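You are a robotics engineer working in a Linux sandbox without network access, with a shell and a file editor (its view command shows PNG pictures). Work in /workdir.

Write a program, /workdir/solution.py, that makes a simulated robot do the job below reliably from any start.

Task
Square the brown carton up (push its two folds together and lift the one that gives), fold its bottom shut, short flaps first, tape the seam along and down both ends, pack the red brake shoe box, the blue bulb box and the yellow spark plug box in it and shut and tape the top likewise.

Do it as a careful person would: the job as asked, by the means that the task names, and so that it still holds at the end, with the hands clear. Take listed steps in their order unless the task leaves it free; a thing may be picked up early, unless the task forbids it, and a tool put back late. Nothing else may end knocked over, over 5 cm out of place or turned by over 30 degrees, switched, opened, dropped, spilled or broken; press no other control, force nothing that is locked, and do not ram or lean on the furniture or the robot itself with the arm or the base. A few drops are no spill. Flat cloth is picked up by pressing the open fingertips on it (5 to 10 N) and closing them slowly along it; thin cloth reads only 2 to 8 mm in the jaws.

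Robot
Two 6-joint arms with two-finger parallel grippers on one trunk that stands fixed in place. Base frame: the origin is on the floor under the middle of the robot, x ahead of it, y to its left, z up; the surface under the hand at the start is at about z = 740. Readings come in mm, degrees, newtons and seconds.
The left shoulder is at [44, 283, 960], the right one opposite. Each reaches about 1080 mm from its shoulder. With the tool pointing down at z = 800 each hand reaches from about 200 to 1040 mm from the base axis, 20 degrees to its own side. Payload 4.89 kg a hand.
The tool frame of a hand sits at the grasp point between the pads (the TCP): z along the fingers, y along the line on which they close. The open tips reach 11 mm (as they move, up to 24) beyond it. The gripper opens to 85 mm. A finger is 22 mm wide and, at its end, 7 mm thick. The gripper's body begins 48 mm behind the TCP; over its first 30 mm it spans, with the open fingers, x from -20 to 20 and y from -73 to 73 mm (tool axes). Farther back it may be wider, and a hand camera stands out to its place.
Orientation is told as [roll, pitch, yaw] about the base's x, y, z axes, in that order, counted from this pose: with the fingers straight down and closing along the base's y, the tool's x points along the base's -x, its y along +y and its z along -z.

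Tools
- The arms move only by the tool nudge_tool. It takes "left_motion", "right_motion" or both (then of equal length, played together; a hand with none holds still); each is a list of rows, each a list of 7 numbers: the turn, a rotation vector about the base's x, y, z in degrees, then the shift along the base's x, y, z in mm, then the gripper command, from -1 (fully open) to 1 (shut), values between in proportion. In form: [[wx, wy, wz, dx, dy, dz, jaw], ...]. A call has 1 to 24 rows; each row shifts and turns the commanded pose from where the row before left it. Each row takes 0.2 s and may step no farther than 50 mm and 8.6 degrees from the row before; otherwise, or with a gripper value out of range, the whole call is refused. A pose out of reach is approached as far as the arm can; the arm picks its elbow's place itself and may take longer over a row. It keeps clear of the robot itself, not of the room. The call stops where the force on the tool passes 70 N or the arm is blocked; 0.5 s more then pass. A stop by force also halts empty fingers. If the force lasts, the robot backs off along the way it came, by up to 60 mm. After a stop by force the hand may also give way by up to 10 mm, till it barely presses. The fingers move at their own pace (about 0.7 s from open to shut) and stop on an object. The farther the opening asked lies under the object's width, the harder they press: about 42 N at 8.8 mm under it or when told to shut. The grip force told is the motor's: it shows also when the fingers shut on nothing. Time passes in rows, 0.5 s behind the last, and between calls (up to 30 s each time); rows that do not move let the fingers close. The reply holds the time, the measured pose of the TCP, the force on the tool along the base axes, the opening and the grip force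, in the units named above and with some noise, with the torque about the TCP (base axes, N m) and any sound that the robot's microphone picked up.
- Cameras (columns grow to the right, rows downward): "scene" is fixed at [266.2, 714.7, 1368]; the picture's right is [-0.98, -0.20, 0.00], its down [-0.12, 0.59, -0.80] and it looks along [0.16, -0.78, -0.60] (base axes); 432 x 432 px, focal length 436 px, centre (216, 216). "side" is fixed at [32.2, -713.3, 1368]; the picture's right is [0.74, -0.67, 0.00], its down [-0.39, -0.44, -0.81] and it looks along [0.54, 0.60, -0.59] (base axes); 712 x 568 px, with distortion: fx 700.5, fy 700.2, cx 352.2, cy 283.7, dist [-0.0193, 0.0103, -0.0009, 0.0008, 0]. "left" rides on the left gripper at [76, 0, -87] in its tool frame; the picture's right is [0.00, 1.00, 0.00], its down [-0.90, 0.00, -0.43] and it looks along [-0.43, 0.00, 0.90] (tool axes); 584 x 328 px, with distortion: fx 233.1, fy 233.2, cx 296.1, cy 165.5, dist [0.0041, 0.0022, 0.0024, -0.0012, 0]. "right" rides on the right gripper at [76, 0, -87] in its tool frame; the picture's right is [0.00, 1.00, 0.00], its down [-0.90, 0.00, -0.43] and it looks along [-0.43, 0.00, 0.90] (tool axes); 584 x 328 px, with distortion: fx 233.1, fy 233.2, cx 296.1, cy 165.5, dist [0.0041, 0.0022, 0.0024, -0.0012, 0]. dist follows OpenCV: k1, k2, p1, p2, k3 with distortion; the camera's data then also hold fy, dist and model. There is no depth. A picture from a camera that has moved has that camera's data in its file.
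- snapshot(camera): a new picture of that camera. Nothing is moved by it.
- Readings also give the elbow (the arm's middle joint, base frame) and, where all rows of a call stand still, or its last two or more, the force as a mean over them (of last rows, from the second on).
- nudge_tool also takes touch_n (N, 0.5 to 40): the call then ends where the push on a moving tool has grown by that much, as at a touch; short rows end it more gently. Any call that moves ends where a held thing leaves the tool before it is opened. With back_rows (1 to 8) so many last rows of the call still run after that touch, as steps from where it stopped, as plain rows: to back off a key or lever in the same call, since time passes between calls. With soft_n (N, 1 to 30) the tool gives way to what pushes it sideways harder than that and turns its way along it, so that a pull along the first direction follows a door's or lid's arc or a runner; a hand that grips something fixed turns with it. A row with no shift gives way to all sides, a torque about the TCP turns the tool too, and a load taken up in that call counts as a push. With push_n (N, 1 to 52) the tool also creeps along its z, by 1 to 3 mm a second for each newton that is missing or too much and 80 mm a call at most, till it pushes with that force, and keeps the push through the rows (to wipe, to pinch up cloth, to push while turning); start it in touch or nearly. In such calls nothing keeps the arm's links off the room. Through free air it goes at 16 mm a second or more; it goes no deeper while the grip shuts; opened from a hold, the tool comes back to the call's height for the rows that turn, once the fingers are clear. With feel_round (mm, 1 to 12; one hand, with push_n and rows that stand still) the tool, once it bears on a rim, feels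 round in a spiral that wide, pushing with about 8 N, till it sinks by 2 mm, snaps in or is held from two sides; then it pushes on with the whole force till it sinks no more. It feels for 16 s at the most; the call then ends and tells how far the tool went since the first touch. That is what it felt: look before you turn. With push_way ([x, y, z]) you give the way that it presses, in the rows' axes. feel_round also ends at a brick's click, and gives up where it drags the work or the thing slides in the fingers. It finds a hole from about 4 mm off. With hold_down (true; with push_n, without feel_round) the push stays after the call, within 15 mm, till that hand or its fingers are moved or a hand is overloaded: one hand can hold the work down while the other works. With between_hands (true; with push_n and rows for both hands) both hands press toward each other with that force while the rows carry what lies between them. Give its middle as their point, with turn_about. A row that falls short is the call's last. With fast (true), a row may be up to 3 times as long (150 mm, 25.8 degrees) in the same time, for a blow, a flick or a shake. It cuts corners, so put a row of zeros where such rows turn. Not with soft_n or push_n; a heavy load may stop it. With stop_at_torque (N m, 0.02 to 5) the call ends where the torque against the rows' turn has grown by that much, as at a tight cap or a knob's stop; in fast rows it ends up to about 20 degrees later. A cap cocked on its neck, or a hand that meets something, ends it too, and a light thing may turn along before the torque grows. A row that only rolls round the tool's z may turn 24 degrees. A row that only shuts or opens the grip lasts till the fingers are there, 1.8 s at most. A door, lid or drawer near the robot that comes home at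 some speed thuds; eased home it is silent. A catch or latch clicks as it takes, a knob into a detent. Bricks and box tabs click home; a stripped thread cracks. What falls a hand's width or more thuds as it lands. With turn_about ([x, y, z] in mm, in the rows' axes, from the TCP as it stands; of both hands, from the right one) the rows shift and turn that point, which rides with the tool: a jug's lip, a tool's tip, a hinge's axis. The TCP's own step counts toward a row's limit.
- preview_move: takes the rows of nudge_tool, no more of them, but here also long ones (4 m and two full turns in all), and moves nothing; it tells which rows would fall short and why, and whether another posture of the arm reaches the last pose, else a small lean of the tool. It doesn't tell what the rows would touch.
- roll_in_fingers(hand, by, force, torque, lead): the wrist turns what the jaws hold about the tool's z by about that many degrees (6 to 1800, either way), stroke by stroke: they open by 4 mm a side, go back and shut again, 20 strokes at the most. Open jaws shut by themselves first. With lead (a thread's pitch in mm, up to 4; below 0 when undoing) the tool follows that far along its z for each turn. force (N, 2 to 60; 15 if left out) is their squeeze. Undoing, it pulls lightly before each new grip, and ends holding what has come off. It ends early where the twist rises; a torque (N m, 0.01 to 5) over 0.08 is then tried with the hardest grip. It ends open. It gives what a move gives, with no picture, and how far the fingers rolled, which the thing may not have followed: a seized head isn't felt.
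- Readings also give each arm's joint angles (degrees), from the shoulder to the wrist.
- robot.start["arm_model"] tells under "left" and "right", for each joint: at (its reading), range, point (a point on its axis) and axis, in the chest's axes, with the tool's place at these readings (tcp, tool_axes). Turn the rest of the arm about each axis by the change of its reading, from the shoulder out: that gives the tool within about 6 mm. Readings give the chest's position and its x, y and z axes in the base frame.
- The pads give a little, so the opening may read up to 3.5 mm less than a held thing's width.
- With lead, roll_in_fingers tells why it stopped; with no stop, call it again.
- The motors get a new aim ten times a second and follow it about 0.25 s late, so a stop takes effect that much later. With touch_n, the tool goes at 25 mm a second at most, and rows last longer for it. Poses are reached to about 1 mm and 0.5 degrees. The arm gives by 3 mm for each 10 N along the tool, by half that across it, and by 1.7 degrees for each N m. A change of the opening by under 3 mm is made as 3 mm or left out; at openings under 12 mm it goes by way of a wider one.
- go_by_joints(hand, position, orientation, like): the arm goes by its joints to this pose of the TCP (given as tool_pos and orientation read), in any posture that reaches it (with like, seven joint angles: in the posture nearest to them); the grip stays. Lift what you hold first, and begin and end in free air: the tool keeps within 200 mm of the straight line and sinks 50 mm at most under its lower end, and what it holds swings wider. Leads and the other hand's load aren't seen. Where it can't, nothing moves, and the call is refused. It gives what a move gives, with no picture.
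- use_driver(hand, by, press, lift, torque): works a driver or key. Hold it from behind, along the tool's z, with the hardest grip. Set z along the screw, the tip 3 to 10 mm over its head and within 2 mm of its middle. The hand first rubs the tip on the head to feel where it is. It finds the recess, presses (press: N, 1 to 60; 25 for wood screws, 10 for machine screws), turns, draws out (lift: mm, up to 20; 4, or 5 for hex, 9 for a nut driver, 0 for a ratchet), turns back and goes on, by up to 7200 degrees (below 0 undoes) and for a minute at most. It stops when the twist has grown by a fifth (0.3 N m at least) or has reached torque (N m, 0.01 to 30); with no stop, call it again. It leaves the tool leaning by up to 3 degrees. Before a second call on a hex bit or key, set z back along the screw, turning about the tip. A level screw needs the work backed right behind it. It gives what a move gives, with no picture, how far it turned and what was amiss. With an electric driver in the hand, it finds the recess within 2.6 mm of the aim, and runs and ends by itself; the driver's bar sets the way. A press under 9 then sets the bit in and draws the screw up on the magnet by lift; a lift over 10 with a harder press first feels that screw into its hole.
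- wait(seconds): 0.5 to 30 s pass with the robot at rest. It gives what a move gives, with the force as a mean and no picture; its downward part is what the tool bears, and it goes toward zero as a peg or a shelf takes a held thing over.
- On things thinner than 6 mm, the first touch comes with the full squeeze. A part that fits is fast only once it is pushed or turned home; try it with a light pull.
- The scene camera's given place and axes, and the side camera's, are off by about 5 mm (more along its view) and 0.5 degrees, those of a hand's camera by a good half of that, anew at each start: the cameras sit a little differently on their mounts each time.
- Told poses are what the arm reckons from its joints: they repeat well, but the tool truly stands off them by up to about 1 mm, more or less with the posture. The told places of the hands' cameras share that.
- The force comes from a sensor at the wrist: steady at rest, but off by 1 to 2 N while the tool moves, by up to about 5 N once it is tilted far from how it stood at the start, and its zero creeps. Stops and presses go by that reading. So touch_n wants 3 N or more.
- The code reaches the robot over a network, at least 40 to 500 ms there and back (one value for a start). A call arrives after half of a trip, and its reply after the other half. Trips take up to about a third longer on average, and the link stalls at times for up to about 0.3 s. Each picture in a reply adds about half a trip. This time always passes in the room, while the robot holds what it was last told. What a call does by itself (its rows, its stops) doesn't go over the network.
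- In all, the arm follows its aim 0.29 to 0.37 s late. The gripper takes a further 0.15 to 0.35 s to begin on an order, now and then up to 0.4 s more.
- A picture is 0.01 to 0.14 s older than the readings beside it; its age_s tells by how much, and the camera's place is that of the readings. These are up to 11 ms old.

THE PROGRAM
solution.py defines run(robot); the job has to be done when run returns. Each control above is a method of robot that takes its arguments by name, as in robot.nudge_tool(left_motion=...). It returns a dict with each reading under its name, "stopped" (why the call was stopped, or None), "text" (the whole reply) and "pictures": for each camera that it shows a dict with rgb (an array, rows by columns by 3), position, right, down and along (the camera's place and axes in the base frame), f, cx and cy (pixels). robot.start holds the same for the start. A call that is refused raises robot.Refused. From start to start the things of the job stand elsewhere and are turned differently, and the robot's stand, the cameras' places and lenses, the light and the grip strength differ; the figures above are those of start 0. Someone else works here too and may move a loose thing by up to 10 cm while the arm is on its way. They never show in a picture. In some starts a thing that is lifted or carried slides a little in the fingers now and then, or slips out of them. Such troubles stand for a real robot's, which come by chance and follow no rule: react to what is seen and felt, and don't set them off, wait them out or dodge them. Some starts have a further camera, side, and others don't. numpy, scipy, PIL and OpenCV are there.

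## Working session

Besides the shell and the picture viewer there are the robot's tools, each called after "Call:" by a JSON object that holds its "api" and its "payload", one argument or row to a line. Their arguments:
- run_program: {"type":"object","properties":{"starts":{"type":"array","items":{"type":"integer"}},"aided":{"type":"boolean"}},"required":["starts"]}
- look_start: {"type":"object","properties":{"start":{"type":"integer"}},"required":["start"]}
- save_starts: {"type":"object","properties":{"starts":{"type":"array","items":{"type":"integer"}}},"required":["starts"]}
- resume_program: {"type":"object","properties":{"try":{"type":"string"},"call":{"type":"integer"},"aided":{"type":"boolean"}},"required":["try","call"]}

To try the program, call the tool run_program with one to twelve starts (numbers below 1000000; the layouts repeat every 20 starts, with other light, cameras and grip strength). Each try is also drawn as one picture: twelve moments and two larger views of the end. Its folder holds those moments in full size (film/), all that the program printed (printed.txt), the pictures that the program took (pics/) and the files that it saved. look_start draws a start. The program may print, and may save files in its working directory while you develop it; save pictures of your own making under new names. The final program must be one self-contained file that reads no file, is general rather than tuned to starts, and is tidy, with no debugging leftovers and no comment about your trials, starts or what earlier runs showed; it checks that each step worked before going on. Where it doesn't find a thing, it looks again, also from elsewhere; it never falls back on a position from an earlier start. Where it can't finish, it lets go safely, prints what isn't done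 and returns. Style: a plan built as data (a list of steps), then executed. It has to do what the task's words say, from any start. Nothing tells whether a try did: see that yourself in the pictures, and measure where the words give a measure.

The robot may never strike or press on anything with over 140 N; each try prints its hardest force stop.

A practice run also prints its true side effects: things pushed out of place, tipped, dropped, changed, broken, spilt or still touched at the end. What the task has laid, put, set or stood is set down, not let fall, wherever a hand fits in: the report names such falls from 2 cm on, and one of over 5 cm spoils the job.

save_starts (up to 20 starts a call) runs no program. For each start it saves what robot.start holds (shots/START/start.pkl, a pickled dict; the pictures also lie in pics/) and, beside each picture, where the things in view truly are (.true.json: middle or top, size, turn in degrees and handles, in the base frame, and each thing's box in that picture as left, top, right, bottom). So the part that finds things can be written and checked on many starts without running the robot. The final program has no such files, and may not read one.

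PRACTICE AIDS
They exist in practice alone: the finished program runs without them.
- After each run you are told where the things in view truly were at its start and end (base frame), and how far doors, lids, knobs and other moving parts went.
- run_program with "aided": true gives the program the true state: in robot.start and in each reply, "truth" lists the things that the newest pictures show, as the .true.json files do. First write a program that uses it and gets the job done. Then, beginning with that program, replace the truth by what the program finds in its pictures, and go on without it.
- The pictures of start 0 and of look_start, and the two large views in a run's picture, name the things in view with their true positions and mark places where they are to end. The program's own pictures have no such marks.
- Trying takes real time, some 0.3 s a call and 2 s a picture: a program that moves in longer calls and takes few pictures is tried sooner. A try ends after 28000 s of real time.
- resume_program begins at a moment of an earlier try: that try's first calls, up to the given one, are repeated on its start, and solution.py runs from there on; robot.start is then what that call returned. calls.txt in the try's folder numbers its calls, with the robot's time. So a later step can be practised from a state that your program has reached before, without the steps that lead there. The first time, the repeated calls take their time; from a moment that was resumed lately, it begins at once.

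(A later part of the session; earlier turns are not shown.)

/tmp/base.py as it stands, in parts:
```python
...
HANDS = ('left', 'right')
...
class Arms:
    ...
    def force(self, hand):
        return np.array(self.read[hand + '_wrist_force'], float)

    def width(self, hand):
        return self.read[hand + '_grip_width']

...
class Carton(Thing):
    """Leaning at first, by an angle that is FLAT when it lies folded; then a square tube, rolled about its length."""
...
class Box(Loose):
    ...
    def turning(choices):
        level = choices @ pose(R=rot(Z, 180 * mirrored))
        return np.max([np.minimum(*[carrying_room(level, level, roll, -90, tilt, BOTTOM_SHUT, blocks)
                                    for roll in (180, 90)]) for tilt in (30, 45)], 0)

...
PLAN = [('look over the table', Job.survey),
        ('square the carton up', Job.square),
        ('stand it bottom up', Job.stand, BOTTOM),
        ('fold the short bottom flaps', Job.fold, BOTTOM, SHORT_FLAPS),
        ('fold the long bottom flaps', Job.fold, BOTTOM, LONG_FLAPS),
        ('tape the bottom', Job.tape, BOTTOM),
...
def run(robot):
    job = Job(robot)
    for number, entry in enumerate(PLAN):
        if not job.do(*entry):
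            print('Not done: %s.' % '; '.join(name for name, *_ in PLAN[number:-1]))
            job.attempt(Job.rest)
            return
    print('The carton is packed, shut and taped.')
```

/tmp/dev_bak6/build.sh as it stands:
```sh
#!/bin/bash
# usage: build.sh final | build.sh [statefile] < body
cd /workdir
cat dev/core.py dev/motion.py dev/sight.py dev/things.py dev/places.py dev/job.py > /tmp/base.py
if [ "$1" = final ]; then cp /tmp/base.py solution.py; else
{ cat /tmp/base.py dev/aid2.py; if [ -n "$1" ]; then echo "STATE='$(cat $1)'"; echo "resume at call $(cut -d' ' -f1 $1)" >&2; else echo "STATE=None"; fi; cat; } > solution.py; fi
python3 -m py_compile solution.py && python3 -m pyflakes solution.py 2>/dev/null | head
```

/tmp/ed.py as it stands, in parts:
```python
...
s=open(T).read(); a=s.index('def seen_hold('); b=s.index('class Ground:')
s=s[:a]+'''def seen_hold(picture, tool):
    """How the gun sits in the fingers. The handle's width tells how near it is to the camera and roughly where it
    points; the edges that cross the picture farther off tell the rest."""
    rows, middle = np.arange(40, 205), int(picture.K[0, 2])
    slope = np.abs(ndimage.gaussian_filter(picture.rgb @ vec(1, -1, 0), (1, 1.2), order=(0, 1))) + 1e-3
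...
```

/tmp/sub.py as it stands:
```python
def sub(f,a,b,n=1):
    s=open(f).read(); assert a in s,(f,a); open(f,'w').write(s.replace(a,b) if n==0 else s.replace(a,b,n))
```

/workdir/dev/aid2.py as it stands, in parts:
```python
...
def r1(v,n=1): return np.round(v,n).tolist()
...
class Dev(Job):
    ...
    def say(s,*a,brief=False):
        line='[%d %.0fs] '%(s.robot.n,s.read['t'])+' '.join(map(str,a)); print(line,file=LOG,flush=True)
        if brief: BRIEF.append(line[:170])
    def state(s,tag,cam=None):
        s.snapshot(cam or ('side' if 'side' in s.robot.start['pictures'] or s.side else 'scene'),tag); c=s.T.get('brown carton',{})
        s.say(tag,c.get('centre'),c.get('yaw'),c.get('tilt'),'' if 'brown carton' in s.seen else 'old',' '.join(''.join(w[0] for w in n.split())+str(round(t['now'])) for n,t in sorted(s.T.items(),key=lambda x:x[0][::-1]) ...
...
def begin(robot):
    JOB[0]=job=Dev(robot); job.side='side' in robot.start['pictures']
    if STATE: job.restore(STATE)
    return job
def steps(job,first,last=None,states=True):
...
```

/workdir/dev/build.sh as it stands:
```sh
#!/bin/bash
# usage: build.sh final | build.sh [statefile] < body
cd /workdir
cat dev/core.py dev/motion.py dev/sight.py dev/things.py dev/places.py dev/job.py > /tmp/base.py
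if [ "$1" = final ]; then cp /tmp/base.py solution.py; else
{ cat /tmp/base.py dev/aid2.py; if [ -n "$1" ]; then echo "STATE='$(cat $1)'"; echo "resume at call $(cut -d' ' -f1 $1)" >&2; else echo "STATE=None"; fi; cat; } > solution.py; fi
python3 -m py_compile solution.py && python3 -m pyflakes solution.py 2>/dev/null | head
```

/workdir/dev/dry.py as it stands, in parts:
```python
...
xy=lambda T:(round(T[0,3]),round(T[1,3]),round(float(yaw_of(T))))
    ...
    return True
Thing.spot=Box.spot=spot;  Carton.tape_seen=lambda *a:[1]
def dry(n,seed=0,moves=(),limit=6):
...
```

```bash
cd /workdir; export OMP_NUM_THREADS=1; python3 - <<'E'
exec(open('/tmp/sub.py').read())
sub('dev/dry.py',"Carton.tape_seen=lambda *a:[1]","Carton.tape_seen=lambda *a:[1]; Carton.align_seam=lambda *a:None")
sub('dev/dry.py',"in enumerate(PLAN):","in enumerate(PLAN[:int(os.environ.get('LAST',99))]):")
E
dev/build.sh <<'E'
_move=Dev.move
def move(s,paths,**k):
    _move(s,paths,**k)
    if s.carton.maybe and s.closing is None and sys._getframe(1).f_code.co_name=='push_folds':
        s.state('m%d'%s.robot.n); s.say('   F',{h:(r1(s.force(h)@s.turning[:3,:3]),s.width(h),s.read[h+'_finger_force']) for h in HANDS},xy(s.turning))
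Dev.move=move
def run(robot): steps(begin(robot),0,2)
E
cp /tmp/base.py /tmp/base_dry.py; (LAST=3 python3 dev/dry.py 0 1 2 3 4 5 6 7 8 9 10 11 12 13 14 15 16 17 18 19 > /tmp/dry1.txt 2>&1 &) ; sleep 45; cat /tmp/dry1.txt
```

```text
0 (421, -119, -63) (430, -194, -125) c1 r249 22s  [(2,-90,45,31)]
1 (530, -269, -90) (429, -281, -126) c2 r314 16s 1:{l.ground:-5} [(2,-90,30,30),(2,0,-30,50)]
```

Call:
{"api": "run_program", "payload": {
  "starts": [59,56,58,61,14,66,82,55],
  "aided": true
}}

```text
start 59: the program ran to its end; ended at 128 s after 49 calls; force stops 0; side effects: none; picture: runs/065_start59/film.png
truly, at the start (base frame, mm): brown carton middle [371.0, -127.0, 742.0], turned -81.0 degrees; red brake shoe box middle [386.0, 264.0, 776.0], turned 21.0 degrees; brown carton inside top [327.0, -134.0, 828.0], turned -81.0 degrees; blue bulb box middle [412.0, 178.0, 780.0], turned 17.0 degrees; yellow spark plug box middle [437.0, 97.0, 771.0], turned 14.0 degrees; brown carton back top flap middle [490.0, -281.0, 752.0], turned to 0.0 degrees (shut 90.0, open 0.0); brown carton front top flap middle [464.0, -113.0, 742.0], turned to 0.0 degrees (shut 90.0, open 0.0); brown carton back wall middle [397.0, -295.0, 752.0], turned to 178.0 degrees (shut 90.0, open 0.0); brown carton left top flap middle [454.0, -79.0, 749.0], turned to 0.0 degrees (shut 90.0, open 0.0); brown carton right wall middle [403.0, -330.0, 745.0], turned to 2.0 degrees (shut 90.0, open 0.0); carton leaflet middle [827.0, -229.0, 873.0], turned -103.0 degrees; water tub middle [816.0, 250.0, 767.0], turned -90.0 degrees; spares board middle [412.0, 178.0, 749.0], turned 17.0 degrees; brown carton left wall middle [365.0, -93.0, 749.0], turned to 2.0 degrees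 (shut 90.0, open 0.0); brown carton back bottom flap middle [305.0, -310.0, 752.0], turned to 0.0 degrees (shut 90.0, open 0.0); brown carton right bottom flap middle [314.0, -344.0, 745.0], turned to -0.0 degrees (shut 90.0, open 0.0)
truly, at the end (base frame, mm): brown carton middle [528.0, -240.0, 742.0], turned -87.0 degrees; red brake shoe box middle [390.0, 262.0, 776.0], turned 24.0 degrees; blue bulb box middle [421.0, 178.0, 780.0], turned 20.0 degrees; yellow spark plug box middle [450.0, 98.0, 771.0], turned 17.0 degrees; brown carton back bottom flap middle [434.0, -245.0, 915.0], turned to 0.0 degrees (shut 90.0, open 0.0); brown carton back wall middle [528.0, -240.0, 915.0], turned to 90.0 degrees (shut 90.0, open 0.0); brown carton right wall middle [534.0, -361.0, 829.0], turned to 90.0 degrees (shut 90.0, open 0.0); brown carton right top flap middle [624.0, -357.0, 828.0], turned to -0.0 degrees (shut 90.0, open 0.0); brown carton right bottom flap middle [444.0, -366.0, 828.0], turned to -0.0 degrees (shut 90.0, open 0.0); brown carton back top flap middle [621.0, -235.0, 915.0], turned to 0.0 degrees (shut 90.0, open 0.0); brown carton left bottom flap middle [431.0, -123.0, 829.0], turned to -0.0 degrees (shut 90.0, open 0.0); brown carton left wall middle [521.0, -118.0, 829.0], turned to 90.0 degrees (shut 90.0, open 0.0); brown carton left top flap middle [611.0, -113.0, 829.0], turned to -0.0 degrees (shut 90.0, open 0.0); red tape gun middle [484.0, -594.0, 769.0], turned 6.0 degrees; brown carton front top flap middle [621.0, -235.0, 742.0], turned to 0.1 degrees (shut 90.0, open 0.0); brown carton front bottom flap middle [434.0, -245.0, 742.0], turned to 0.1 degrees (shut 90.0, open 0.0)
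truly, parts that move: brown carton back top flap turns from 90 (shut) to 0 (open) degrees: 0 at the start, 0 to 0 on the way, 0 at the end; brown carton front top flap turns from 90 (shut) to 0 (open) degrees: 0 at the start, 0 to 0.1 on the way, 0.1 at the end; brown carton back wall turns from 90 (shut) to 0 (open) degrees: 178 at the start, 45 to 178 on the way, 90 at the end; brown carton left top flap turns from 90 (shut) to 0 (open) degrees: 0 at the start, 0 to 0 on the way, -0 at the end; brown carton right wall turns from 90 (shut) to 0 (open) degrees: 2 at the start, 2 to 135 on the way, 90 at the end; brown carton left wall turns from 90 (shut) to 0 (open) degrees: 2 at the start, 2 to 135 on the way, 90 at the end; brown carton back bottom flap turns from 90 (shut) to 0 (open) degrees: 0 at the start, 0 to 0 on the way, 0 at the end; brown carton right bottom flap turns from 90 (shut) to 0 (open) degrees: -0 at the start, -0 to -0 on the way, -0 at the end
[49 110s] all done

start 56: the program ran to its end; ended at 146 s after 53 calls; force stops 0; side effects: none; picture: runs/065_start56/film.png
truly, at the start (base frame, mm): brown carton middle [421.0, -77.0, 742.0], turned 4.0 degrees; red brake shoe box middle [537.0, 354.0, 776.0], turned -9.0 degrees; brown carton inside top [424.0, -121.0, 828.0], turned 4.0 degrees; blue bulb box middle [518.0, 266.0, 780.0], turned -12.0 degrees; yellow spark plug box middle [500.0, 183.0, 771.0], turned -16.0 degrees; carton leaflet middle [844.0, -237.0, 873.0], turned -101.0 degrees; brown carton back bottom flap middle [597.0, -159.0, 752.0], turned to 0.0 degrees (shut 90.0, open 0.0); spares board middle [518.0, 266.0, 749.0], turned -12.0 degrees; brown carton back wall middle [591.0,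 -65.0, 752.0], turned to 178.0 degrees (shut 90.0, open 0.0); brown carton back top flap middle [584.0, 28.0, 752.0], turned to 0.0 degrees (shut 90.0, open 0.0); brown carton front bottom flap middle [427.0, -170.0, 742.0], turned to 0.0 degrees (shut 90.0, open 0.0); brown carton right top flap middle [620.0, 27.0, 745.0], turned to -0.0 degrees (shut 90.0, open 0.0); brown carton left bottom flap middle [392.0, -169.0, 749.0], turned to 0.0 degrees (shut 90.0, open 0.0); brown carton front top flap middle [415.0, 17.0, 742.0], turned to 0.0 degrees (shut 90.0, open 0.0); brown carton left top flap middle [380.0, 11.0, 749.0], turned to 0.0 degrees (shut 90.0, open 0.0); brown carton left wall middle [386.0, -79.0, 749.0], turned to 2.0 degrees (shut 90.0, open 0.0)
truly, at the end (base frame, mm): brown carton middle [403.0, -90.0, 742.0], turned -56.0 degrees; red brake shoe box middle [537.0, 354.0, 776.0], turned -9.0 degrees; blue bulb box middle [518.0, 266.0, 780.0], turned -12.0 degrees; yellow spark plug box middle [500.0, 183.0, 771.0], turned -16.0 degrees; brown carton right wall middle [470.0, -191.0, 829.0], turned to 90.6 degrees (shut 90.0, open 0.0); brown carton back wall middle [402.0, -89.0, 915.0], turned to 89.4 degrees (shut 90.0, open 0.0); brown carton back top flap middle [480.0, -36.0, 915.0], turned to 0.0 degrees (shut 90.0, open 0.0); brown carton right bottom flap middle [395.0, -241.0, 829.0], turned to -0.0 degrees (shut 90.0, open 0.0); brown carton back bottom flap middle [324.0, -141.0, 915.0], turned to 0.0 degrees (shut 90.0, open 0.0); brown carton right top flap middle [545.0, -141.0, 829.0], turned to -0.0 degrees (shut 90.0, open 0.0); brown carton left wall middle [334.0, 12.0, 829.0], turned to 90.6 degrees (shut 90.0, open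 0.0); brown carton left top flap middle [409.0, 62.0, 829.0], turned to 0.0 degrees (shut 90.0, open 0.0); brown carton left bottom flap middle [260.0, -38.0, 829.0], turned to 0.0 degrees (shut 90.0, open 0.0); brown carton front bottom flap middle [325.0, -142.0, 742.0], turned to 0.3 degrees (shut 90.0, open 0.0); brown carton front top flap middle [481.0, -38.0, 742.0], turned to 0.0 degrees (shut 90.0, open 0.0); red tape gun middle [427.0, -499.0, 769.0], turned -4.0 degrees
truly, parts that move: brown carton back bottom flap turns from 90 (shut) to 0 (open) degrees: 0 at the start, 0 to 0 on the way, 0 at the end; brown carton back wall turns from 90 (shut) to 0 (open) degrees: 178 at the start, 45 to 178 on the way, 89.4 at the end; brown carton back top flap turns from 90 (shut) to 0 (open) degrees: 0 at the start, 0 to 0 on the way, 0 at the end; brown carton front bottom flap turns from 90 (shut) to 0 (open) degrees: 0 at the start, 0 to 0.3 on the way, 0.3 at the end; brown carton right top flap turns from 90 (shut) to 0 (open) degrees: -0 at the start, -0 to -0 on the way, -0 at the end; brown carton left bottom flap turns from 90 (shut) to 0 (open) degrees: 0 at the start, 0 to 0 on the way, 0 at the end; brown carton front top flap turns from 90 (shut) to 0 (open) degrees: 0 at the start, 0 to 0 on the way, 0 at the end; brown carton left top flap turns from 90 (shut) to 0 (open) degrees: 0 at the start, 0 to 0 on the way, 0 at the end
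[53 128s] all done

start 58: the program ran to its end; ended at 144 s after 50 calls; force stops 0; side effects: none; picture: runs/065_start58/film.png
truly, at the start (base frame, mm): brown carton middle [381.0, -183.0, 742.0], turned -68.0 degrees; red brake shoe box middle [383.0, 214.0, 776.0], turned 0.0 degrees; brown carton inside top [339.0, -200.0, 828.0], turned -68.0 degrees; blue bulb box middle [378.0, 124.0, 780.0], turned -3.0 degrees; yellow spark plug box middle [373.0, 39.0, 771.0], turned -7.0 degrees; water tub middle [816.0, 250.0, 767.0], turned -90.0 degrees; brown carton right top flap middle [541.0, -339.0, 745.0], turned to -0.0 degrees (shut 90.0, open 0.0); red tape gun middle [446.0, -603.0, 769.0], turned -4.0 degrees; brown carton back top flap middle [532.0, -305.0, 752.0], turned to 0.0 degrees (shut 90.0, open 0.0); spares board middle [378.0, 124.0, 749.0], turned -3.0 degrees; brown carton back wall middle [445.0, -341.0, 752.0], turned to 178.0 degrees (shut 90.0, open 0.0); yellow duster middle [659.0, -793.0, 762.0], its own corners [[719.0, -770.0, 745.0], [765.0, -834.0, 757.0], [609.0, -734.0, 783.0], [655.0, -703.0, 741.0]], 20% lying open; brown carton back bottom flap middle [358.0, -376.0, 752.0], turned to 0.0 degrees (shut 90.0, open 0.0); carton leaflet middle [836.0, -164.0, 873.0], turned -104.0 degrees; brown carton left top flap middle [451.0, -117.0, 749.0], turned to 0.0 degrees (shut 90.0, open 0.0); brown carton front top flap middle [468.0, -148.0, 742.0], turned to 0.0 degrees (shut 90.0, open 0.0)
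truly, at the end (base frame, mm): brown carton middle [530.0, -271.0, 742.0], turned -83.0 degrees; red brake shoe box middle [383.0, 214.0, 776.0], turned 0.0 degrees; blue bulb box middle [378.0, 124.0, 780.0], turned -3.0 degrees; yellow spark plug box middle [373.0, 39.0, 771.0], turned -7.0 degrees; brown carton back bottom flap middle [436.0, -279.0, 915.0], turned to 0.0 degrees (shut 90.0, open 0.0); brown carton back wall middle [529.0, -267.0, 915.0], turned to 88.7 degrees (shut 90.0, open 0.0); brown carton right wall middle [545.0, -389.0, 829.0], turned to 91.3 degrees (shut 90.0, open 0.0); brown carton right top flap middle [634.0, -378.0, 829.0], turned to -0.0 degrees (shut 90.0, open 0.0); brown carton right bottom flap middle [456.0, -401.0, 829.0], turned to -0.0 degrees (shut 90.0, open 0.0); brown carton back top flap middle [622.0, -255.0, 915.0], turned to 0.0 degrees (shut 90.0, open 0.0); brown carton left bottom flap middle [425.0, -159.0, 829.0], turned to -0.0 degrees (shut 90.0, open 0.0); brown carton left wall middle [514.0, -148.0, 829.0], turned to 91.3 degrees (shut 90.0, open 0.0); brown carton left top flap middle [603.0, -136.0, 829.0], turned to -0.0 degrees (shut 90.0, open 0.0); red tape gun middle [446.0, -603.0, 769.0], turned -4.0 degrees; brown carton front top flap middle [623.0, -258.0, 742.0], turned to 0.1 degrees (shut 90.0, open 0.0); brown carton front bottom flap middle [437.0, -283.0, 742.0], turned to 0.3 degrees (shut 90.0, open 0.0)
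truly, parts that move: brown carton right top flap turns from 90 (shut) to 0 (open) degrees: -0 at the start, -0 to -0 on the way, -0 at the end; brown carton back top flap turns from 90 (shut) to 0 (open) degrees: 0 at the start, 0 to 0 on the way, 0 at the end; brown carton back wall turns from 90 (shut) to 0 (open) degrees: 178 at the start, 45 to 178 on the way, 88.7 at the end; brown carton back bottom flap turns from 90 (shut) to 0 (open) degrees: 0 at the start, 0 to 0 on the way, 0 at the end; brown carton left top flap turns from 90 (shut) to 0 (open) degrees: 0 at the start, 0 to 0 on the way, -0 at the end; brown carton front top flap turns from 90 (shut) to 0 (open) degrees: 0 at the start, 0 to 0.1 on the way, 0.1 at the end; brown carton left wall turns from 90 (shut) to 0 (open) degrees: 2 at the start, 2 to 135 on the way, 91.3 at the end; brown carton front bottom flap turns from 90 (shut) to 0 (open) degrees: 0 at the start, 0 to 0.3 on the way, 0.3 at the end
[50 124s] all done

start 61: the program ran to its end; ended at 143 s after 53 calls; force stops 0; side effects: none; picture: runs/065_start61/film.png
truly, at the start (base frame, mm): brown carton middle [333.0, -137.0, 742.0], turned -90.0 degrees; red brake shoe box middle [521.0, 117.0, 776.0], turned -102.0 degrees; brown carton inside top [288.0, -137.0, 828.0], turned -90.0 degrees; blue bulb box middle [434.0, 141.0, 780.0], turned -106.0 degrees; yellow spark plug box middle [353.0, 164.0, 771.0], turned -109.0 degrees; carton leaflet middle [793.0, -309.0, 873.0], turned -96.0 degrees; water tub middle [766.0, 300.0, 767.0], turned -90.0 degrees; red tape gun middle [440.0, -566.0, 769.0], turned -2.0 degrees; spares board middle [434.0, 141.0, 749.0], turned -106.0 degrees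; brown carton right top flap middle [421.0, -343.0, 745.0], turned to -0.0 degrees (shut 90.0, open 0.0); brown carton back top flap middle [425.0, -308.0, 752.0], turned to 0.0 degrees (shut 90.0, open 0.0); yellow duster middle [609.0, -743.0, 762.0], its own corners [[668.0, -720.0, 745.0], [715.0, -784.0, 757.0], [559.0, -685.0, 783.0], [604.0, -653.0, 741.0]], 20% lying open; brown carton right wall middle [331.0, -343.0, 745.0], turned to 2.0 degrees (shut 90.0, open 0.0); brown carton back wall middle [332.0, -307.0, 752.0], turned to 178.0 degrees (shut 90.0, open 0.0); brown carton front top flap middle [427.0, -138.0, 742.0], turned to 0.0 degrees (shut 90.0, open 0.0)
truly, at the end (base frame, mm): brown carton middle [514.0, -263.0, 742.0], turned -88.0 degrees; red brake shoe box middle [521.0, 117.0, 776.0], turned -102.0 degrees; blue bulb box middle [434.0, 141.0, 780.0], turned -106.0 degrees; yellow spark plug box middle [353.0, 164.0, 771.0], turned -109.0 degrees; brown carton back bottom flap middle [421.0, -265.0, 915.0], turned to 0.0 degrees (shut 90.0, open 0.0); brown carton back wall middle [514.0, -262.0, 915.0], turned to 89.9 degrees (shut 90.0, open 0.0); brown carton right wall middle [518.0, -384.0, 829.0], turned to 90.1 degrees (shut 90.0, open 0.0); brown carton right bottom flap middle [428.0, -387.0, 828.0], turned to -0.0 degrees (shut 90.0, open 0.0); brown carton right top flap middle [608.0, -382.0, 828.0], turned to -0.0 degrees (shut 90.0, open 0.0); brown carton back top flap middle [608.0, -260.0, 915.0], turned to 0.0 degrees (shut 90.0, open 0.0); brown carton left bottom flap middle [421.0, -143.0, 829.0], turned to 0.0 degrees (shut 90.0, open 0.0); brown carton left wall middle [511.0, -141.0, 829.0], turned to 90.1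 degrees (shut 90.0, open 0.0); red tape gun middle [440.0, -566.0, 769.0], turned -2.0 degrees; brown carton left top flap middle [601.0, -138.0, 829.0], turned to 0.0 degrees (shut 90.0, open 0.0); brown carton front bottom flap middle [421.0, -265.0, 742.0], turned to 0.3 degrees (shut 90.0, open 0.0); brown carton front top flap middle [608.0, -260.0, 742.0], turned to 0.1 degrees (shut 90.0, open 0.0)
truly, parts that move: brown carton right top flap turns from 90 (shut) to 0 (open) degrees: -0 at the start, -0 to -0 on the way, -0 at the end; brown carton back top flap turns from 90 (shut) to 0 (open) degrees: 0 at the start, 0 to 0 on the way, 0 at the end; brown carton right wall turns from 90 (shut) to 0 (open) degrees: 2 at the start, 2 to 135 on the way, 90.1 at the end; brown carton back wall turns from 90 (shut) to 0 (open) degrees: 178 at the start, 45 to 178 on the way, 89.9 at the end; brown carton front top flap turns from 90 (shut) to 0 (open) degrees: 0 at the start, 0 to 0.1 on the way, 0.1 at the end; brown carton left top flap turns from 90 (shut) to 0 (open) degrees: 0 at the start, 0 to 0 on the way, 0 at the end; brown carton left wall turns from 90 (shut) to 0 (open) degrees: 2 at the start, 2 to 135 on the way, 90.1 at the end; brown carton right bottom flap turns from 90 (shut) to 0 (open) degrees: -0 at the start, -0 to -0 on the way, -0 at the end
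[53 127s] all done

start 14: the program ran to its end; ended at 145 s after 52 calls; force stops 0; side effects: none; picture: runs/065_start14/film.png
truly, at the start (base frame, mm): brown carton middle [433.0, -199.0, 742.0], turned -92.0 degrees; red brake shoe box middle [424.0, 138.0, 776.0], turned 115.0 degrees; brown carton inside top [388.0, -197.0, 828.0], turned -92.0 degrees; blue bulb box middle [508.0, 170.0, 780.0], turned 111.0 degrees; yellow spark plug box middle [587.0, 201.0, 771.0], turned 108.0 degrees; spares board middle [508.0, 170.0, 749.0], turned 111.0 degrees; brown carton back top flap middle [520.0, -372.0, 752.0], turned to 0.0 degrees (shut 90.0, open 0.0); brown carton right top flap middle [515.0, -407.0, 745.0], turned to -0.0 degrees (shut 90.0, open 0.0); brown carton back wall middle [426.0, -368.0, 752.0], turned to 178.0 degrees (shut 90.0, open 0.0); brown carton right wall middle [425.0, -404.0, 745.0], turned to 2.0 degrees (shut 90.0, open 0.0); brown carton front top flap middle [526.0, -202.0, 742.0], turned to 0.0 degrees (shut 90.0, open 0.0); brown carton left top flap middle [524.0, -167.0, 749.0], turned to 0.0 degrees (shut 90.0, open 0.0); water tub middle [816.0, 250.0, 767.0], turned -90.0 degrees; brown carton left wall middle [434.0, -163.0, 749.0], turned to 2.0 degrees (shut 90.0, open 0.0); brown carton back bottom flap middle [333.0, -365.0, 752.0], turned to 0.0 degrees (shut 90.0, open 0.0); brown carton right bottom flap middle [335.0, -400.0, 745.0], turned to -0.0 degrees (shut 90.0, open 0.0)
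truly, at the end (base frame, mm): brown carton middle [558.0, -226.0, 742.0], turned -94.0 degrees; red brake shoe box middle [424.0, 138.0, 776.0], turned 115.0 degrees; blue bulb box middle [508.0, 170.0, 780.0], turned 111.0 degrees; yellow spark plug box middle [587.0, 201.0, 771.0], turned 108.0 degrees; brown carton back bottom flap middle [465.0, -217.0, 915.0], turned to 0.0 degrees (shut 90.0, open 0.0); brown carton back wall middle [558.0, -222.0, 915.0], turned to 89.0 degrees (shut 90.0, open 0.0); brown carton right wall middle [551.0, -346.0, 829.0], turned to 91.0 degrees (shut 90.0, open 0.0); brown carton right top flap middle [641.0, -351.0, 829.0], turned to -0.0 degrees (shut 90.0, open 0.0); brown carton right bottom flap middle [461.0, -340.0, 829.0], turned to -0.0 degrees (shut 90.0, open 0.0); brown carton back top flap middle [652.0, -228.0, 915.0], turned to 0.0 degrees (shut 90.0, open 0.0); brown carton left bottom flap middle [476.0, -97.0, 829.0], turned to -0.0 degrees (shut 90.0, open 0.0); brown carton left wall middle [566.0, -102.0, 829.0], turned to 91.0 degrees (shut 90.0, open 0.0); brown carton left top flap middle [656.0, -108.0, 829.0], turned to -0.0 degrees (shut 90.0, open 0.0); red tape gun middle [440.0, -592.0, 769.0], turned 8.0 degrees; brown carton front bottom flap middle [465.0, -220.0, 742.0], turned to 0.1 degrees (shut 90.0, open 0.0); carton leaflet middle [857.0, -274.0, 873.0], turned -84.0 degrees
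truly, parts that move: brown carton back top flap turns from 90 (shut) to 0 (open) degrees: 0 at the start, 0 to 0 on the way, 0 at the end; brown carton right top flap turns from 90 (shut) to 0 (open) degrees: -0 at the start, -0 to -0 on the way, -0 at the end; brown carton back wall turns from 90 (shut) to 0 (open) degrees: 178 at the start, 45 to 178 on the way, 89 at the end; brown carton right wall turns from 90 (shut) to 0 (open) degrees: 2 at the start, 2 to 135 on the way, 91 at the end; brown carton front top flap turns from 90 (shut) to 0 (open) degrees: 0 at the start, 0 to 0.2 on the way, 0.2 at the end; brown carton left top flap turns from 90 (shut) to 0 (open) degrees: 0 at the start, 0 to 0 on the way, -0 at the end; brown carton left wall turns from 90 (shut) to 0 (open) degrees: 2 at the start, 2 to 135 on the way, 91 at the end; brown carton back bottom flap turns from 90 (shut) to 0 (open) degrees: 0 at the start, 0 to 0 on the way, 0 at the end
[52 124s] all done

start 66: the program ran to its end; ended at 150 s after 51 calls; force stops 0; side effects: none; picture: runs/065_start66/film.png
truly, at the start (base frame, mm): brown carton middle [375.0, -216.0, 742.0], turned -28.0 degrees; red brake shoe box middle [401.0, 241.0, 776.0], turned -19.0 degrees; brown carton inside top [355.0, -255.0, 828.0], turned -28.0 degrees; blue bulb box middle [366.0, 158.0, 780.0], turned -23.0 degrees; yellow spark plug box middle [334.0, 79.0, 771.0], turned -26.0 degrees; brown carton right bottom flap middle [515.0, -391.0, 745.0], turned to -0.0 degrees (shut 90.0, open 0.0); brown carton back bottom flap middle [482.0, -378.0, 752.0], turned to 0.0 degrees (shut 90.0, open 0.0); brown carton back wall middle [526.0, -295.0, 752.0], turned to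 178.0 degrees (shut 90.0, open 0.0); brown carton right top flap middle [599.0, -231.0, 745.0], turned to -0.0 degrees (shut 90.0, open 0.0); brown carton back top flap middle [569.0, -212.0, 752.0], turned to 0.0 degrees (shut 90.0, open 0.0); carton leaflet middle [810.0, -207.0, 873.0], turned -83.0 degrees; red tape gun middle [431.0, -598.0, 769.0], turned -9.0 degrees; spares board middle [366.0, 158.0, 749.0], turned -23.0 degrees; brown carton front bottom flap middle [332.0, -299.0, 742.0], turned to 0.0 degrees (shut 90.0, open 0.0); water tub middle [766.0, 250.0, 767.0], turned -90.0 degrees; brown carton left bottom flap middle [303.0, -279.0, 749.0], turned to 0.0 degrees (shut 90.0, open 0.0)
truly, at the end (base frame, mm): brown carton middle [516.0, -245.0, 742.0], turned -76.0 degrees; red brake shoe box middle [401.0, 241.0, 776.0], turned -19.0 degrees; blue bulb box middle [366.0, 158.0, 780.0], turned -23.0 degrees; yellow spark plug box middle [334.0, 79.0, 771.0], turned -26.0 degrees; brown carton right wall middle [544.0, -361.0, 829.0], turned to 91.4 degrees (shut 90.0, open 0.0); brown carton back wall middle [515.0, -241.0, 915.0], turned to 88.6 degrees (shut 90.0, open 0.0); brown carton back top flap middle [606.0, -219.0, 915.0], turned to 0.0 degrees (shut 90.0, open 0.0); brown carton right bottom flap middle [457.0, -382.0, 829.0], turned to -0.0 degrees (shut 90.0, open 0.0); brown carton right top flap middle [632.0, -340.0, 829.0], turned to -0.0 degrees (shut 90.0, open 0.0); brown carton back bottom flap middle [424.0, -263.0, 915.0], turned to 0.0 degrees (shut 90.0, open 0.0); brown carton left wall middle [487.0, -124.0, 829.0], turned to 91.4 degrees (shut 90.0, open 0.0); brown carton left top flap middle [575.0, -103.0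, 829.0], turned to 0.0 degrees (shut 90.0, open 0.0); brown carton left bottom flap middle [400.0, -146.0, 829.0], turned to 0.0 degrees (shut 90.0, open 0.0); brown carton front bottom flap middle [425.0, -267.0, 742.0], turned to 0.1 degrees (shut 90.0, open 0.0); brown carton front top flap middle [607.0, -223.0, 742.0], turned to 0.1 degrees (shut 90.0, open 0.0); red tape gun middle [431.0, -598.0, 769.0], turned -9.0 degrees
truly, parts that move: brown carton right bottom flap turns from 90 (shut) to 0 (open) degrees: -0 at the start, -0 to -0 on the way, -0 at the end; brown carton back bottom flap turns from 90 (shut) to 0 (open) degrees: 0 at the start, 0 to 0 on the way, 0 at the end; brown carton back wall turns from 90 (shut) to 0 (open) degrees: 178 at the start, 45 to 178 on the way, 88.6 at the end; brown carton right top flap turns from 90 (shut) to 0 (open) degrees: -0 at the start, -0 to -0 on the way, -0 at the end; brown carton back top flap turns from 90 (shut) to 0 (open) degrees: 0 at the start, 0 to 0 on the way, 0 at the end; brown carton front bottom flap turns from 90 (shut) to 0 (open) degrees: 0 at the start, 0 to 0.1 on the way, 0.1 at the end; brown carton left bottom flap turns from 90 (shut) to 0 (open) degrees: 0 at the start, 0 to 0 on the way, 0 at the end; brown carton left wall turns from 90 (shut) to 0 (open) degrees: 2 at the start, 2 to 135 on the way, 91.4 at the end
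[51 136s] all done

start 82: the program ran to its end; ended at 145 s after 51 calls; force stops 0; side effects: none; picture: runs/065_start82/film.png
truly, at the start (base frame, mm): brown carton middle [583.0, -195.0, 742.0], turned -66.0 degrees; red brake shoe box middle [582.0, 99.0, 776.0], turned 121.0 degrees; brown carton inside top [543.0, -213.0, 828.0], turned -66.0 degrees; blue bulb box middle [662.0, 141.0, 780.0], turned 118.0 degrees; yellow spark plug box middle [737.0, 180.0, 771.0], turned 114.0 degrees; brown carton back wall middle [654.0, -349.0, 752.0], turned to 178.0 degrees (shut 90.0, open 0.0); brown carton back top flap middle [739.0, -310.0, 752.0], turned to 0.0 degrees (shut 90.0, open 0.0); brown carton right top flap middle [750.0, -344.0, 745.0], turned to -0.0 degrees (shut 90.0, open 0.0); brown carton right wall middle [668.0, -381.0, 745.0], turned to 2.0 degrees (shut 90.0, open 0.0); brown carton back bottom flap middle [568.0, -388.0, 752.0], turned to 0.0 degrees (shut 90.0, open 0.0); brown carton right bottom flap middle [586.0, -419.0, 745.0], turned to -0.0 degrees (shut 90.0, open 0.0); spares board middle [662.0, 141.0, 749.0], turned 118.0 degrees; brown carton front top flap middle [669.0, -156.0, 742.0], turned to 0.0 degrees (shut 90.0, open 0.0); brown carton left top flap middle [651.0, -125.0, 749.0], turned to 0.0 degrees (shut 90.0, open 0.0); brown carton left wall middle [569.0, -163.0, 749.0], turned to 2.0 degrees (shut 90.0, open 0.0); brown carton front bottom flap middle [498.0, -234.0, 742.0], turned to 0.0 degrees (shut 90.0, open 0.0)
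truly, at the end (base frame, mm): brown carton middle [606.0, -278.0, 742.0], turned -66.0 degrees; red brake shoe box middle [582.0, 99.0, 776.0], turned 121.0 degrees; blue bulb box middle [662.0, 141.0, 780.0], turned 118.0 degrees; yellow spark plug box middle [737.0, 180.0, 771.0], turned 114.0 degrees; brown carton right wall middle [655.0, -389.0, 829.0], turned to 89.9 degrees (shut 90.0, open 0.0); brown carton back wall middle [606.0, -278.0, 915.0], turned to 90.1 degrees (shut 90.0, open 0.0); brown carton back top flap middle [692.0, -240.0, 915.0], turned to 0.0 degrees (shut 90.0, open 0.0); brown carton right top flap middle [737.0, -353.0, 828.0], turned to -0.0 degrees (shut 90.0, open 0.0); brown carton right bottom flap middle [573.0, -426.0, 828.0], turned to -0.0 degrees (shut 90.0, open 0.0); brown carton back bottom flap middle [520.0, -316.0, 915.0], turned to 0.0 degrees (shut 90.0, open 0.0); brown carton left wall middle [557.0, -167.0, 829.0], turned to 89.9 degrees (shut 90.0, open 0.0); brown carton left top flap middle [639.0, -130.0, 829.0], turned to -0.0 degrees (shut 90.0, open 0.0); brown carton left bottom flap middle [474.0, -203.0, 829.0], turned to -0.0 degrees (shut 90.0, open 0.0); red tape gun middle [667.0, -613.0, 769.0], turned 0.0 degrees; brown carton front top flap middle [692.0, -240.0, 742.0], turned to 0.0 degrees (shut 90.0, open 0.0); brown carton front bottom flap middle [520.0, -316.0, 742.0], turned to 0.3 degrees (shut 90.0, open 0.0)
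truly, parts that move: brown carton back wall turns from 90 (shut) to 0 (open) degrees: 178 at the start, 45 to 178 on the way, 90.1 at the end; brown carton back top flap turns from 90 (shut) to 0 (open) degrees: 0 at the start, 0 to 0 on the way, 0 at the end; brown carton right top flap turns from 90 (shut) to 0 (open) degrees: -0 at the start, -0 to -0 on the way, -0 at the end; brown carton right wall turns from 90 (shut) to 0 (open) degrees: 2 at the start, 2 to 135 on the way, 89.9 at the end; brown carton back bottom flap turns from 90 (shut) to 0 (open) degrees: 0 at the start, 0 to 0 on the way, 0 at the end; brown carton right bottom flap turns from 90 (shut) to 0 (open) degrees: -0 at the start, -0 to -0 on the way, -0 at the end; brown carton front top flap turns from 90 (shut) to 0 (open) degrees: 0 at the start, 0 to 0 on the way, 0 at the end; brown carton left top flap turns from 90 (shut) to 0 (open) degrees: 0 at the start, 0 to 0 on the way, -0 at the end
[51 114s] all done

start 55: the program ran to its end; ended at 144 s after 56 calls; force stops 0; side effects: none; picture: runs/065_start55/film.png
truly, at the start (base frame, mm): brown carton middle [495.0, -230.0, 742.0], turned -86.0 degrees; red brake shoe box middle [525.0, 62.0, 776.0], turned -170.0 degrees; brown carton inside top [451.0, -233.0, 828.0], turned -86.0 degrees; blue bulb box middle [515.0, 152.0, 780.0], turned -174.0 degrees; yellow spark plug box middle [506.0, 236.0, 771.0], turned -177.0 degrees; spares board middle [515.0, 152.0, 749.0], turned -174.0 degrees; brown carton back top flap middle [601.0, -393.0, 752.0], turned to 0.0 degrees (shut 90.0, open 0.0); brown carton right top flap middle [600.0, -428.0, 745.0], turned to -0.0 degrees (shut 90.0, open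 0.0); brown carton back wall middle [508.0, -400.0, 752.0], turned to 178.0 degrees (shut 90.0, open 0.0); brown carton right wall middle [510.0, -435.0, 745.0], turned to 2.0 degrees (shut 90.0, open 0.0); carton leaflet middle [791.0, -175.0, 873.0], turned -94.0 degrees; water tub middle [816.0, 250.0, 767.0], turned -90.0 degrees; brown carton left top flap middle [582.0, -188.0, 749.0], turned to 0.0 degrees (shut 90.0, open 0.0); brown carton left wall middle [493.0, -195.0, 749.0], turned to 2.0 degrees (shut 90.0, open 0.0); brown carton front top flap middle [589.0, -223.0, 742.0], turned to 0.0 degrees (shut 90.0, open 0.0); brown carton back bottom flap middle [414.0, -406.0, 752.0], turned to 0.0 degrees (shut 90.0, open 0.0)
truly, at the end (base frame, mm): brown carton middle [533.0, -312.0, 742.0], turned -89.0 degrees; red brake shoe box middle [525.0, 62.0, 776.0], turned -170.0 degrees; blue bulb box middle [515.0, 152.0, 780.0], turned -174.0 degrees; yellow spark plug box middle [506.0, 236.0, 771.0], turned -177.0 degrees; brown carton back bottom flap middle [439.0, -312.0, 915.0], turned to 0.0 degrees (shut 90.0, open 0.0); brown carton back wall middle [533.0, -310.0, 915.0], turned to 89.4 degrees (shut 90.0, open 0.0); brown carton right wall middle [535.0, -433.0, 829.0], turned to 90.6 degrees (shut 90.0, open 0.0); brown carton right bottom flap middle [445.0, -434.0, 829.0], turned to -0.0 degrees (shut 90.0, open 0.0); brown carton right top flap middle [625.0, -431.0, 829.0], turned to -0.0 degrees (shut 90.0, open 0.0); brown carton back top flap middle [627.0, -308.0, 915.0], turned to 0.0 degrees (shut 90.0, open 0.0); brown carton left bottom flap middle [441.0, -191.0, 829.0], turned to 0.0 degrees (shut 90.0, open 0.0); brown carton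 left wall middle [531.0, -189.0, 829.0], turned to 90.6 degrees (shut 90.0, open 0.0); red tape gun middle [436.0, -623.0, 769.0], turned 5.0 degrees; brown carton left top flap middle [621.0, -188.0, 829.0], turned to 0.0 degrees (shut 90.0, open 0.0); brown carton front bottom flap middle [439.0, -314.0, 742.0], turned to 0.6 degrees (shut 90.0, open 0.0); brown carton front top flap middle [627.0, -310.0, 742.0], turned to 0.1 degrees (shut 90.0, open 0.0)
truly, parts that move: brown carton back top flap turns from 90 (shut) to 0 (open) degrees: 0 at the start, 0 to 0 on the way, 0 at the end; brown carton right top flap turns from 90 (shut) to 0 (open) degrees: -0 at the start, -0 to -0 on the way, -0 at the end; brown carton back wall turns from 90 (shut) to 0 (open) degrees: 178 at the start, 45 to 178 on the way, 89.4 at the end; brown carton right wall turns from 90 (shut) to 0 (open) degrees: 2 at the start, 2 to 135 on the way, 90.6 at the end; brown carton left top flap turns from 90 (shut) to 0 (open) degrees: 0 at the start, 0 to 0 on the way, 0 at the end; brown carton left wall turns from 90 (shut) to 0 (open) degrees: 2 at the start, 2 to 135 on the way, 90.6 at the end; brown carton front top flap turns from 90 (shut) to 0 (open) degrees: 0 at the start, 0 to 0.1 on the way, 0.1 at the end; brown carton back bottom flap turns from 90 (shut) to 0 (open) degrees: 0 at the start, 0 to 0 on the way, 0 at the end
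[56 129s] all done
```

```bash
cd /workdir; cut -c1-150 /tmp/dry1.txt; for s in 59 56 58 61 14 66 82 55; do echo == $s; grep -A1 -E '\] m[0-9]+ ' runs/065_start$s/log.txt | grep -v '^--' | paste - - | head -3 | sed -E 's/ [a-z]{2}f[0-9-]+//g; s/\[[0-9]+ [0-9]+s\]//g; s/ bw[0-9]+//; s/ +/ /g' | tr -d "'" | cut -c1-200;  grep 'fit carton' runs/065_start$s/log.txt | tail -7 | awk '{printf "%s:%s,%s ", substr($5,1,3), $9, $10} END {print $2}' ; grep -c 'fit carton (90' runs/065_start$s/log.txt; done
```

```text
0 (421, -119, -63) (430, -194, -125) c1 r249 22s  [(2,-90,45,31)]
1 (530, -269, -90) (429, -281, -126) c2 r314 16s 1:{l.ground:-5} [(2,-90,30,30),(2,0,-30,50)]
2 (611, -278, -67) (584, -93, -160) c2 r324 43s  [(2,-90,45,19),(2,0,30,61)]
3 (549, -311, -83) (429, -245, -126) c2 r272 13s  [(2,-90,15,32),(2,0,-30,42)]
4 (487, -276, -90) (419, -252, -125) c1 r229 12s 1:{l.ground:-8} [(2,-90,45,15)]
5 (560, -258, -90) (455, -184, -125) c1 r228 16s 1:{l.ground:-1} [(2,-90,45,26)]
6 (505, -251, -80) (413, -248, -125) c1 r240 13s  [(2,-90,45,27)]
7 (585, -174, -83) (442, -76, -125) c1 r229 24s  [(2,-90,45,29)]
8 (564, -258, -87) (468, -262, -126) c2 r278 38s  [(2,-90,45,39),(2,0,-15,66)]
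9 (523, -319, -87) (413, -266, -125) c1 r240 24s 1:{l.ground:-3,r.ground:4,r.leaflet:2} [(2,-90,45,16)]
10 (498, -287, -90) (403, -244, -122) c1 r225 15s 1:{l.ground:-3} [(2,-90,45,25)]
11 (494, -258, -90) (428, -236, -126) c2 r275 34s 1:{l.ground:-6,r.joints3:4} [(2,-90,15,39),(2,0,-30,38)]
12 (528, -211, -87) (468, -208, -126) c2 r271 34s  [(2,-90,45,44),(2,0,-15,63)]
13 (487, -215, -80) (394, -174, -118) c1 r233 19s  [(2,-90,45,42)]
14 (540, -240, -93) (464, -227, -126) c2 r274 33s 1:{r.ground:2,r.tapegun:1} [(2,-90,45,48),(2,0,-15,56)]
15 (528, -319, -90) (463, -258, -122) c2 r278 41s 1:{r.ground:2,r.tapegun:4} [(2,-90,30,33),(2,0,0,45)]
16 (405, -97, -57) (433, -190, -125) c1 r267 35s  [(2,-90,45,20)]
17 (498, -216, -83) (394, -192, -118) c1 r230 37s  [(2,-90,45,42)]
18 (533, -283, -87) (450, -204, -126) c1 r233 16s 1:{l.ground:4} [(2,-90,45,14)]
19 (528, -240, -87) (464, -232, -126) c2 r275 18s 1:{l.ground:-3} [(2,-90,45,48),(2,0,-15,57)]
== 59
 m31 [528.0, -238.0, 742.0] -87.0 0 lw93 rw93	 F {left: ([0.5, 1.2, -1.2], 60.4, 0.0), right: ([3.2, -1.2, 14.4], 52.0, 12.4)} (533, -247, -87)
 m33 [528.0, -238.0, 742.0] -87.0 0 lw95 rw95	 F {left: ([0.4, 1.3, -1.0], 60.4, 0.0), right: ([2.1, -1.1, 14.5], 52.0, 11.0)} (533, -247, -87)
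 m36 [528.0, -240.0, 742.0] -87.0 0 lw135 rw135	 F {left: ([0.4, 1.4, -1.1], 60.4, 0.0), right: ([6.6, -2.1, 12.0], 50.4, 2.8)} (533, -247, -87)
(90:q0.94,n23106 (3,:q0.90,n14568 (15:q0.90,n15458 (28:q0.89,n16093 (41:q0.89,n16850 (54:q0.88,n18398 (67:q0.85,n18554 110s]
2
== 56
 m33 [402.0, -89.0, 742.0] -57.0 0 lw94 rw94	 F {left: ([-0.8, -1.3, 1.8], 60.4, 0.1), right: ([1.3, -0.5, 14.4], 53.5, 6.7)} (405, -97, -57)
 m35 [402.0, -89.0, 742.0] -57.0 0 lw96 rw96	 F {left: ([-1.0, -0.4, 1.8], 60.4, 0.1), right: ([1.5, -1.1, 13.6], 54.5, 7.0)} (405, -97, -57)
 m38 [403.0, -90.0, 742.0] -56.0 0 lw135 rw135	 F {left: ([-0.9, -0.5, 1.8], 60.4, 0.1), right: ([5.0, -0.6, 11.5], 51.5, 2.5)} (405, -97, -57)
(90:q0.96,n24811 (3,:q0.94,n14377 (15:q0.93,n15926 (28:q0.93,n17133 (41:q0.92,n17718 (54:q0.91,n18256 (67:q0.92,n18440 128s]
2
== 58
 m31 [530.0, -271.0, 742.0] -83.0 0 lw94 rw94	 F {left: ([0.2, 0.3, 0.9], 60.5, 0.0), right: ([2.0, -2.3, 11.6], 53.7, 7.5)} (534, -277, -83)
 m33 [530.0, -271.0, 742.0] -83.0 0 lw96 rw96	 F {left: ([0.3, 0.5, -0.3], 60.5, 0.0), right: ([1.9, -1.8, 13.4], 54.0, 8.0)} (534, -277, -83)
 m36 [530.0, -271.0, 742.0] -83.0 0 lw135 rw135	 F {left: ([0.1, 0.3, -0.2], 60.5, 0.2), right: ([6.2, 1.0, 11.3], 51.3, 2.8)} (534, -277, -83)
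(90:q0.95,n23817 (3,:q0.91,n13998 (15:q0.91,n15362 (28:q0.92,n16874 (41:q0.92,n17839 (54:q0.91,n19102 (67:q0.87,n19280 124s]
2
== 61
 m38 [515.0, -259.0, 742.0] -90.0 0 lw94 rw94	 F {left: ([-0.4, 1.2, 0.1], 60.5, 0.0), right: ([1.7, -1.6, 14.7], 52.5, 14.7)} (519, -269, -90)
 m40 [515.0, -259.0, 742.0] -90.0 0 lw95 rw95	 F {left: ([0.0, 0.7, -0.2], 60.5, 0.0), right: ([0.2, -3.0, 17.5], 51.8, 9.4)} (519, -269, -90)
 m43 [514.0, -263.0, 742.0] -88.0 0 lw135 rw135	 F {left: ([-0.1, 0.8, 0.3], 60.5, 0.0), right: ([6.1, -3.0, 14.0], 49.6, 4.3)} (519, -269, -90)
(90:q0.95,n24277 (3,:q0.91,n14295 (15:q0.92,n15658 (28:q0.92,n17010 (41:q0.91,n17714 (54:q0.90,n18933 (67:q0.86,n18949 127s]
1
== 14
 m34 [559.0, -223.0, 742.0] -94.0 0 lw94 rw94	 F {left: ([0.1, 0.9, 2.2], 60.5, 0.0), right: ([1.5, -2.8, 13.7], 52.8, 8.1)} (565, -233, -93)
 m36 [559.0, -223.0, 742.0] -94.0 0 lw96 rw96	 F {left: ([0.8, 1.0, 2.1], 60.5, 0.1), right: ([1.0, -2.1, 13.7], 52.8, 8.1)} (565, -233, -93)
 m39 [558.0, -226.0, 742.0] -94.0 0 lw135 rw135	 F {left: ([0.6, 0.9, 1.9], 60.5, 0.1), right: ([5.3, -1.8, 14.8], 50.8, 3.5)} (565, -233, -93)
(90:q0.94,n24824 (3,:q0.91,n14470 (15:q0.91,n15808 (28:q0.91,n16859 (41:q0.90,n17521 (54:q0.88,n19002 (67:q0.87,n19971 124s]
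2
== 66
 m33 [516.0, -243.0, 742.0] -77.0 0 lw93 rw93	 F {left: ([0.6, 1.1, -0.2], 60.5, 0.0), right: ([1.6, 0.4, 14.5], 52.8, 11.4)} (522, -251, -77)
 m35 [516.0, -243.0, 742.0] -77.0 0 lw95 rw95	 F {left: ([1.3, 1.1, 0.1], 60.5, 0.2), right: ([1.7, 1.6, 14.9], 52.8, 11.0)} (522, -251, -77)
 m38 [516.0, -245.0, 742.0] -76.0 0 lw135 rw135	 F {left: ([1.0, 1.2, 0.3], 60.5, 0.1), right: ([4.7, -1.0, 13.1], 50.6, 3.2)} (522, -251, -77)
(90:q0.97,n24563 (3,:q0.90,n15339 (15:q0.91,n16960 (28:q0.92,n18289 (41:q0.92,n18680 (54:q0.91,n18503 (67:q0.90,n18628 136s]
2
== 82
 m32 [607.0, -275.0, 742.0] -67.0 0 lw93 rw93	 F {left: ([0.3, -0.3, -1.0], 60.5, 0.0), right: ([1.2, 0.0, 11.4], 52.0, 9.0)} (615, -282, -67)
 m34 [607.0, -275.0, 742.0] -67.0 0 lw95 rw95	 F {left: ([0.2, 0.0, -0.4], 60.5, 0.1), right: ([0.9, -1.2, 13.2], 52.0, 9.4)} (615, -282, -67)
 m37 [606.0, -278.0, 742.0] -66.0 0 lw135 rw135	 F {left: ([0.1, -0.2, -0.6], 60.5, 0.1), right: ([5.4, -1.7, 11.9], 50.8, 3.4)} (615, -282, -67)
(90:q0.95,n24917 (3,:q0.93,n14739 (15:q0.95,n16317 (28:q0.94,n17731 (41:q0.93,n18144 (54:q0.92,n18544 (67:q0.92,n18521 114s]
2
== 55
 m38 [532.0, -312.0, 742.0] -89.0 0 lw94 rw94	 F {left: ([0.4, 0.5, 0.5], 60.5, 0.1), right: ([0.9, -3.6, 14.4], 53.3, 11.6)} (533, -319, -90)
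 m40 [532.0, -312.0, 742.0] -89.0 0 lw96 rw96	 F {left: ([0.5, 0.3, 0.0], 60.5, 0.0), right: ([0.4, -4.1, 14.6], 53.3, 10.7)} (533, -319, -90)
 m43 [533.0, -312.0, 742.0] -89.0 0 lw135 rw135	 F {left: ([0.8, 0.1, -0.1], 60.5, 0.0), right: ([5.0, -2.1, 15.3], 50.8, 4.4)} (533, -319, -90)
(90:q0.95,n24027 (3,:q0.89,n14195 (15:q0.90,n15514 (28:q0.91,n16534 (41:q0.90,n17205 (54:q0.89,n18380 (67:q0.85,n19026 129s]
2
```

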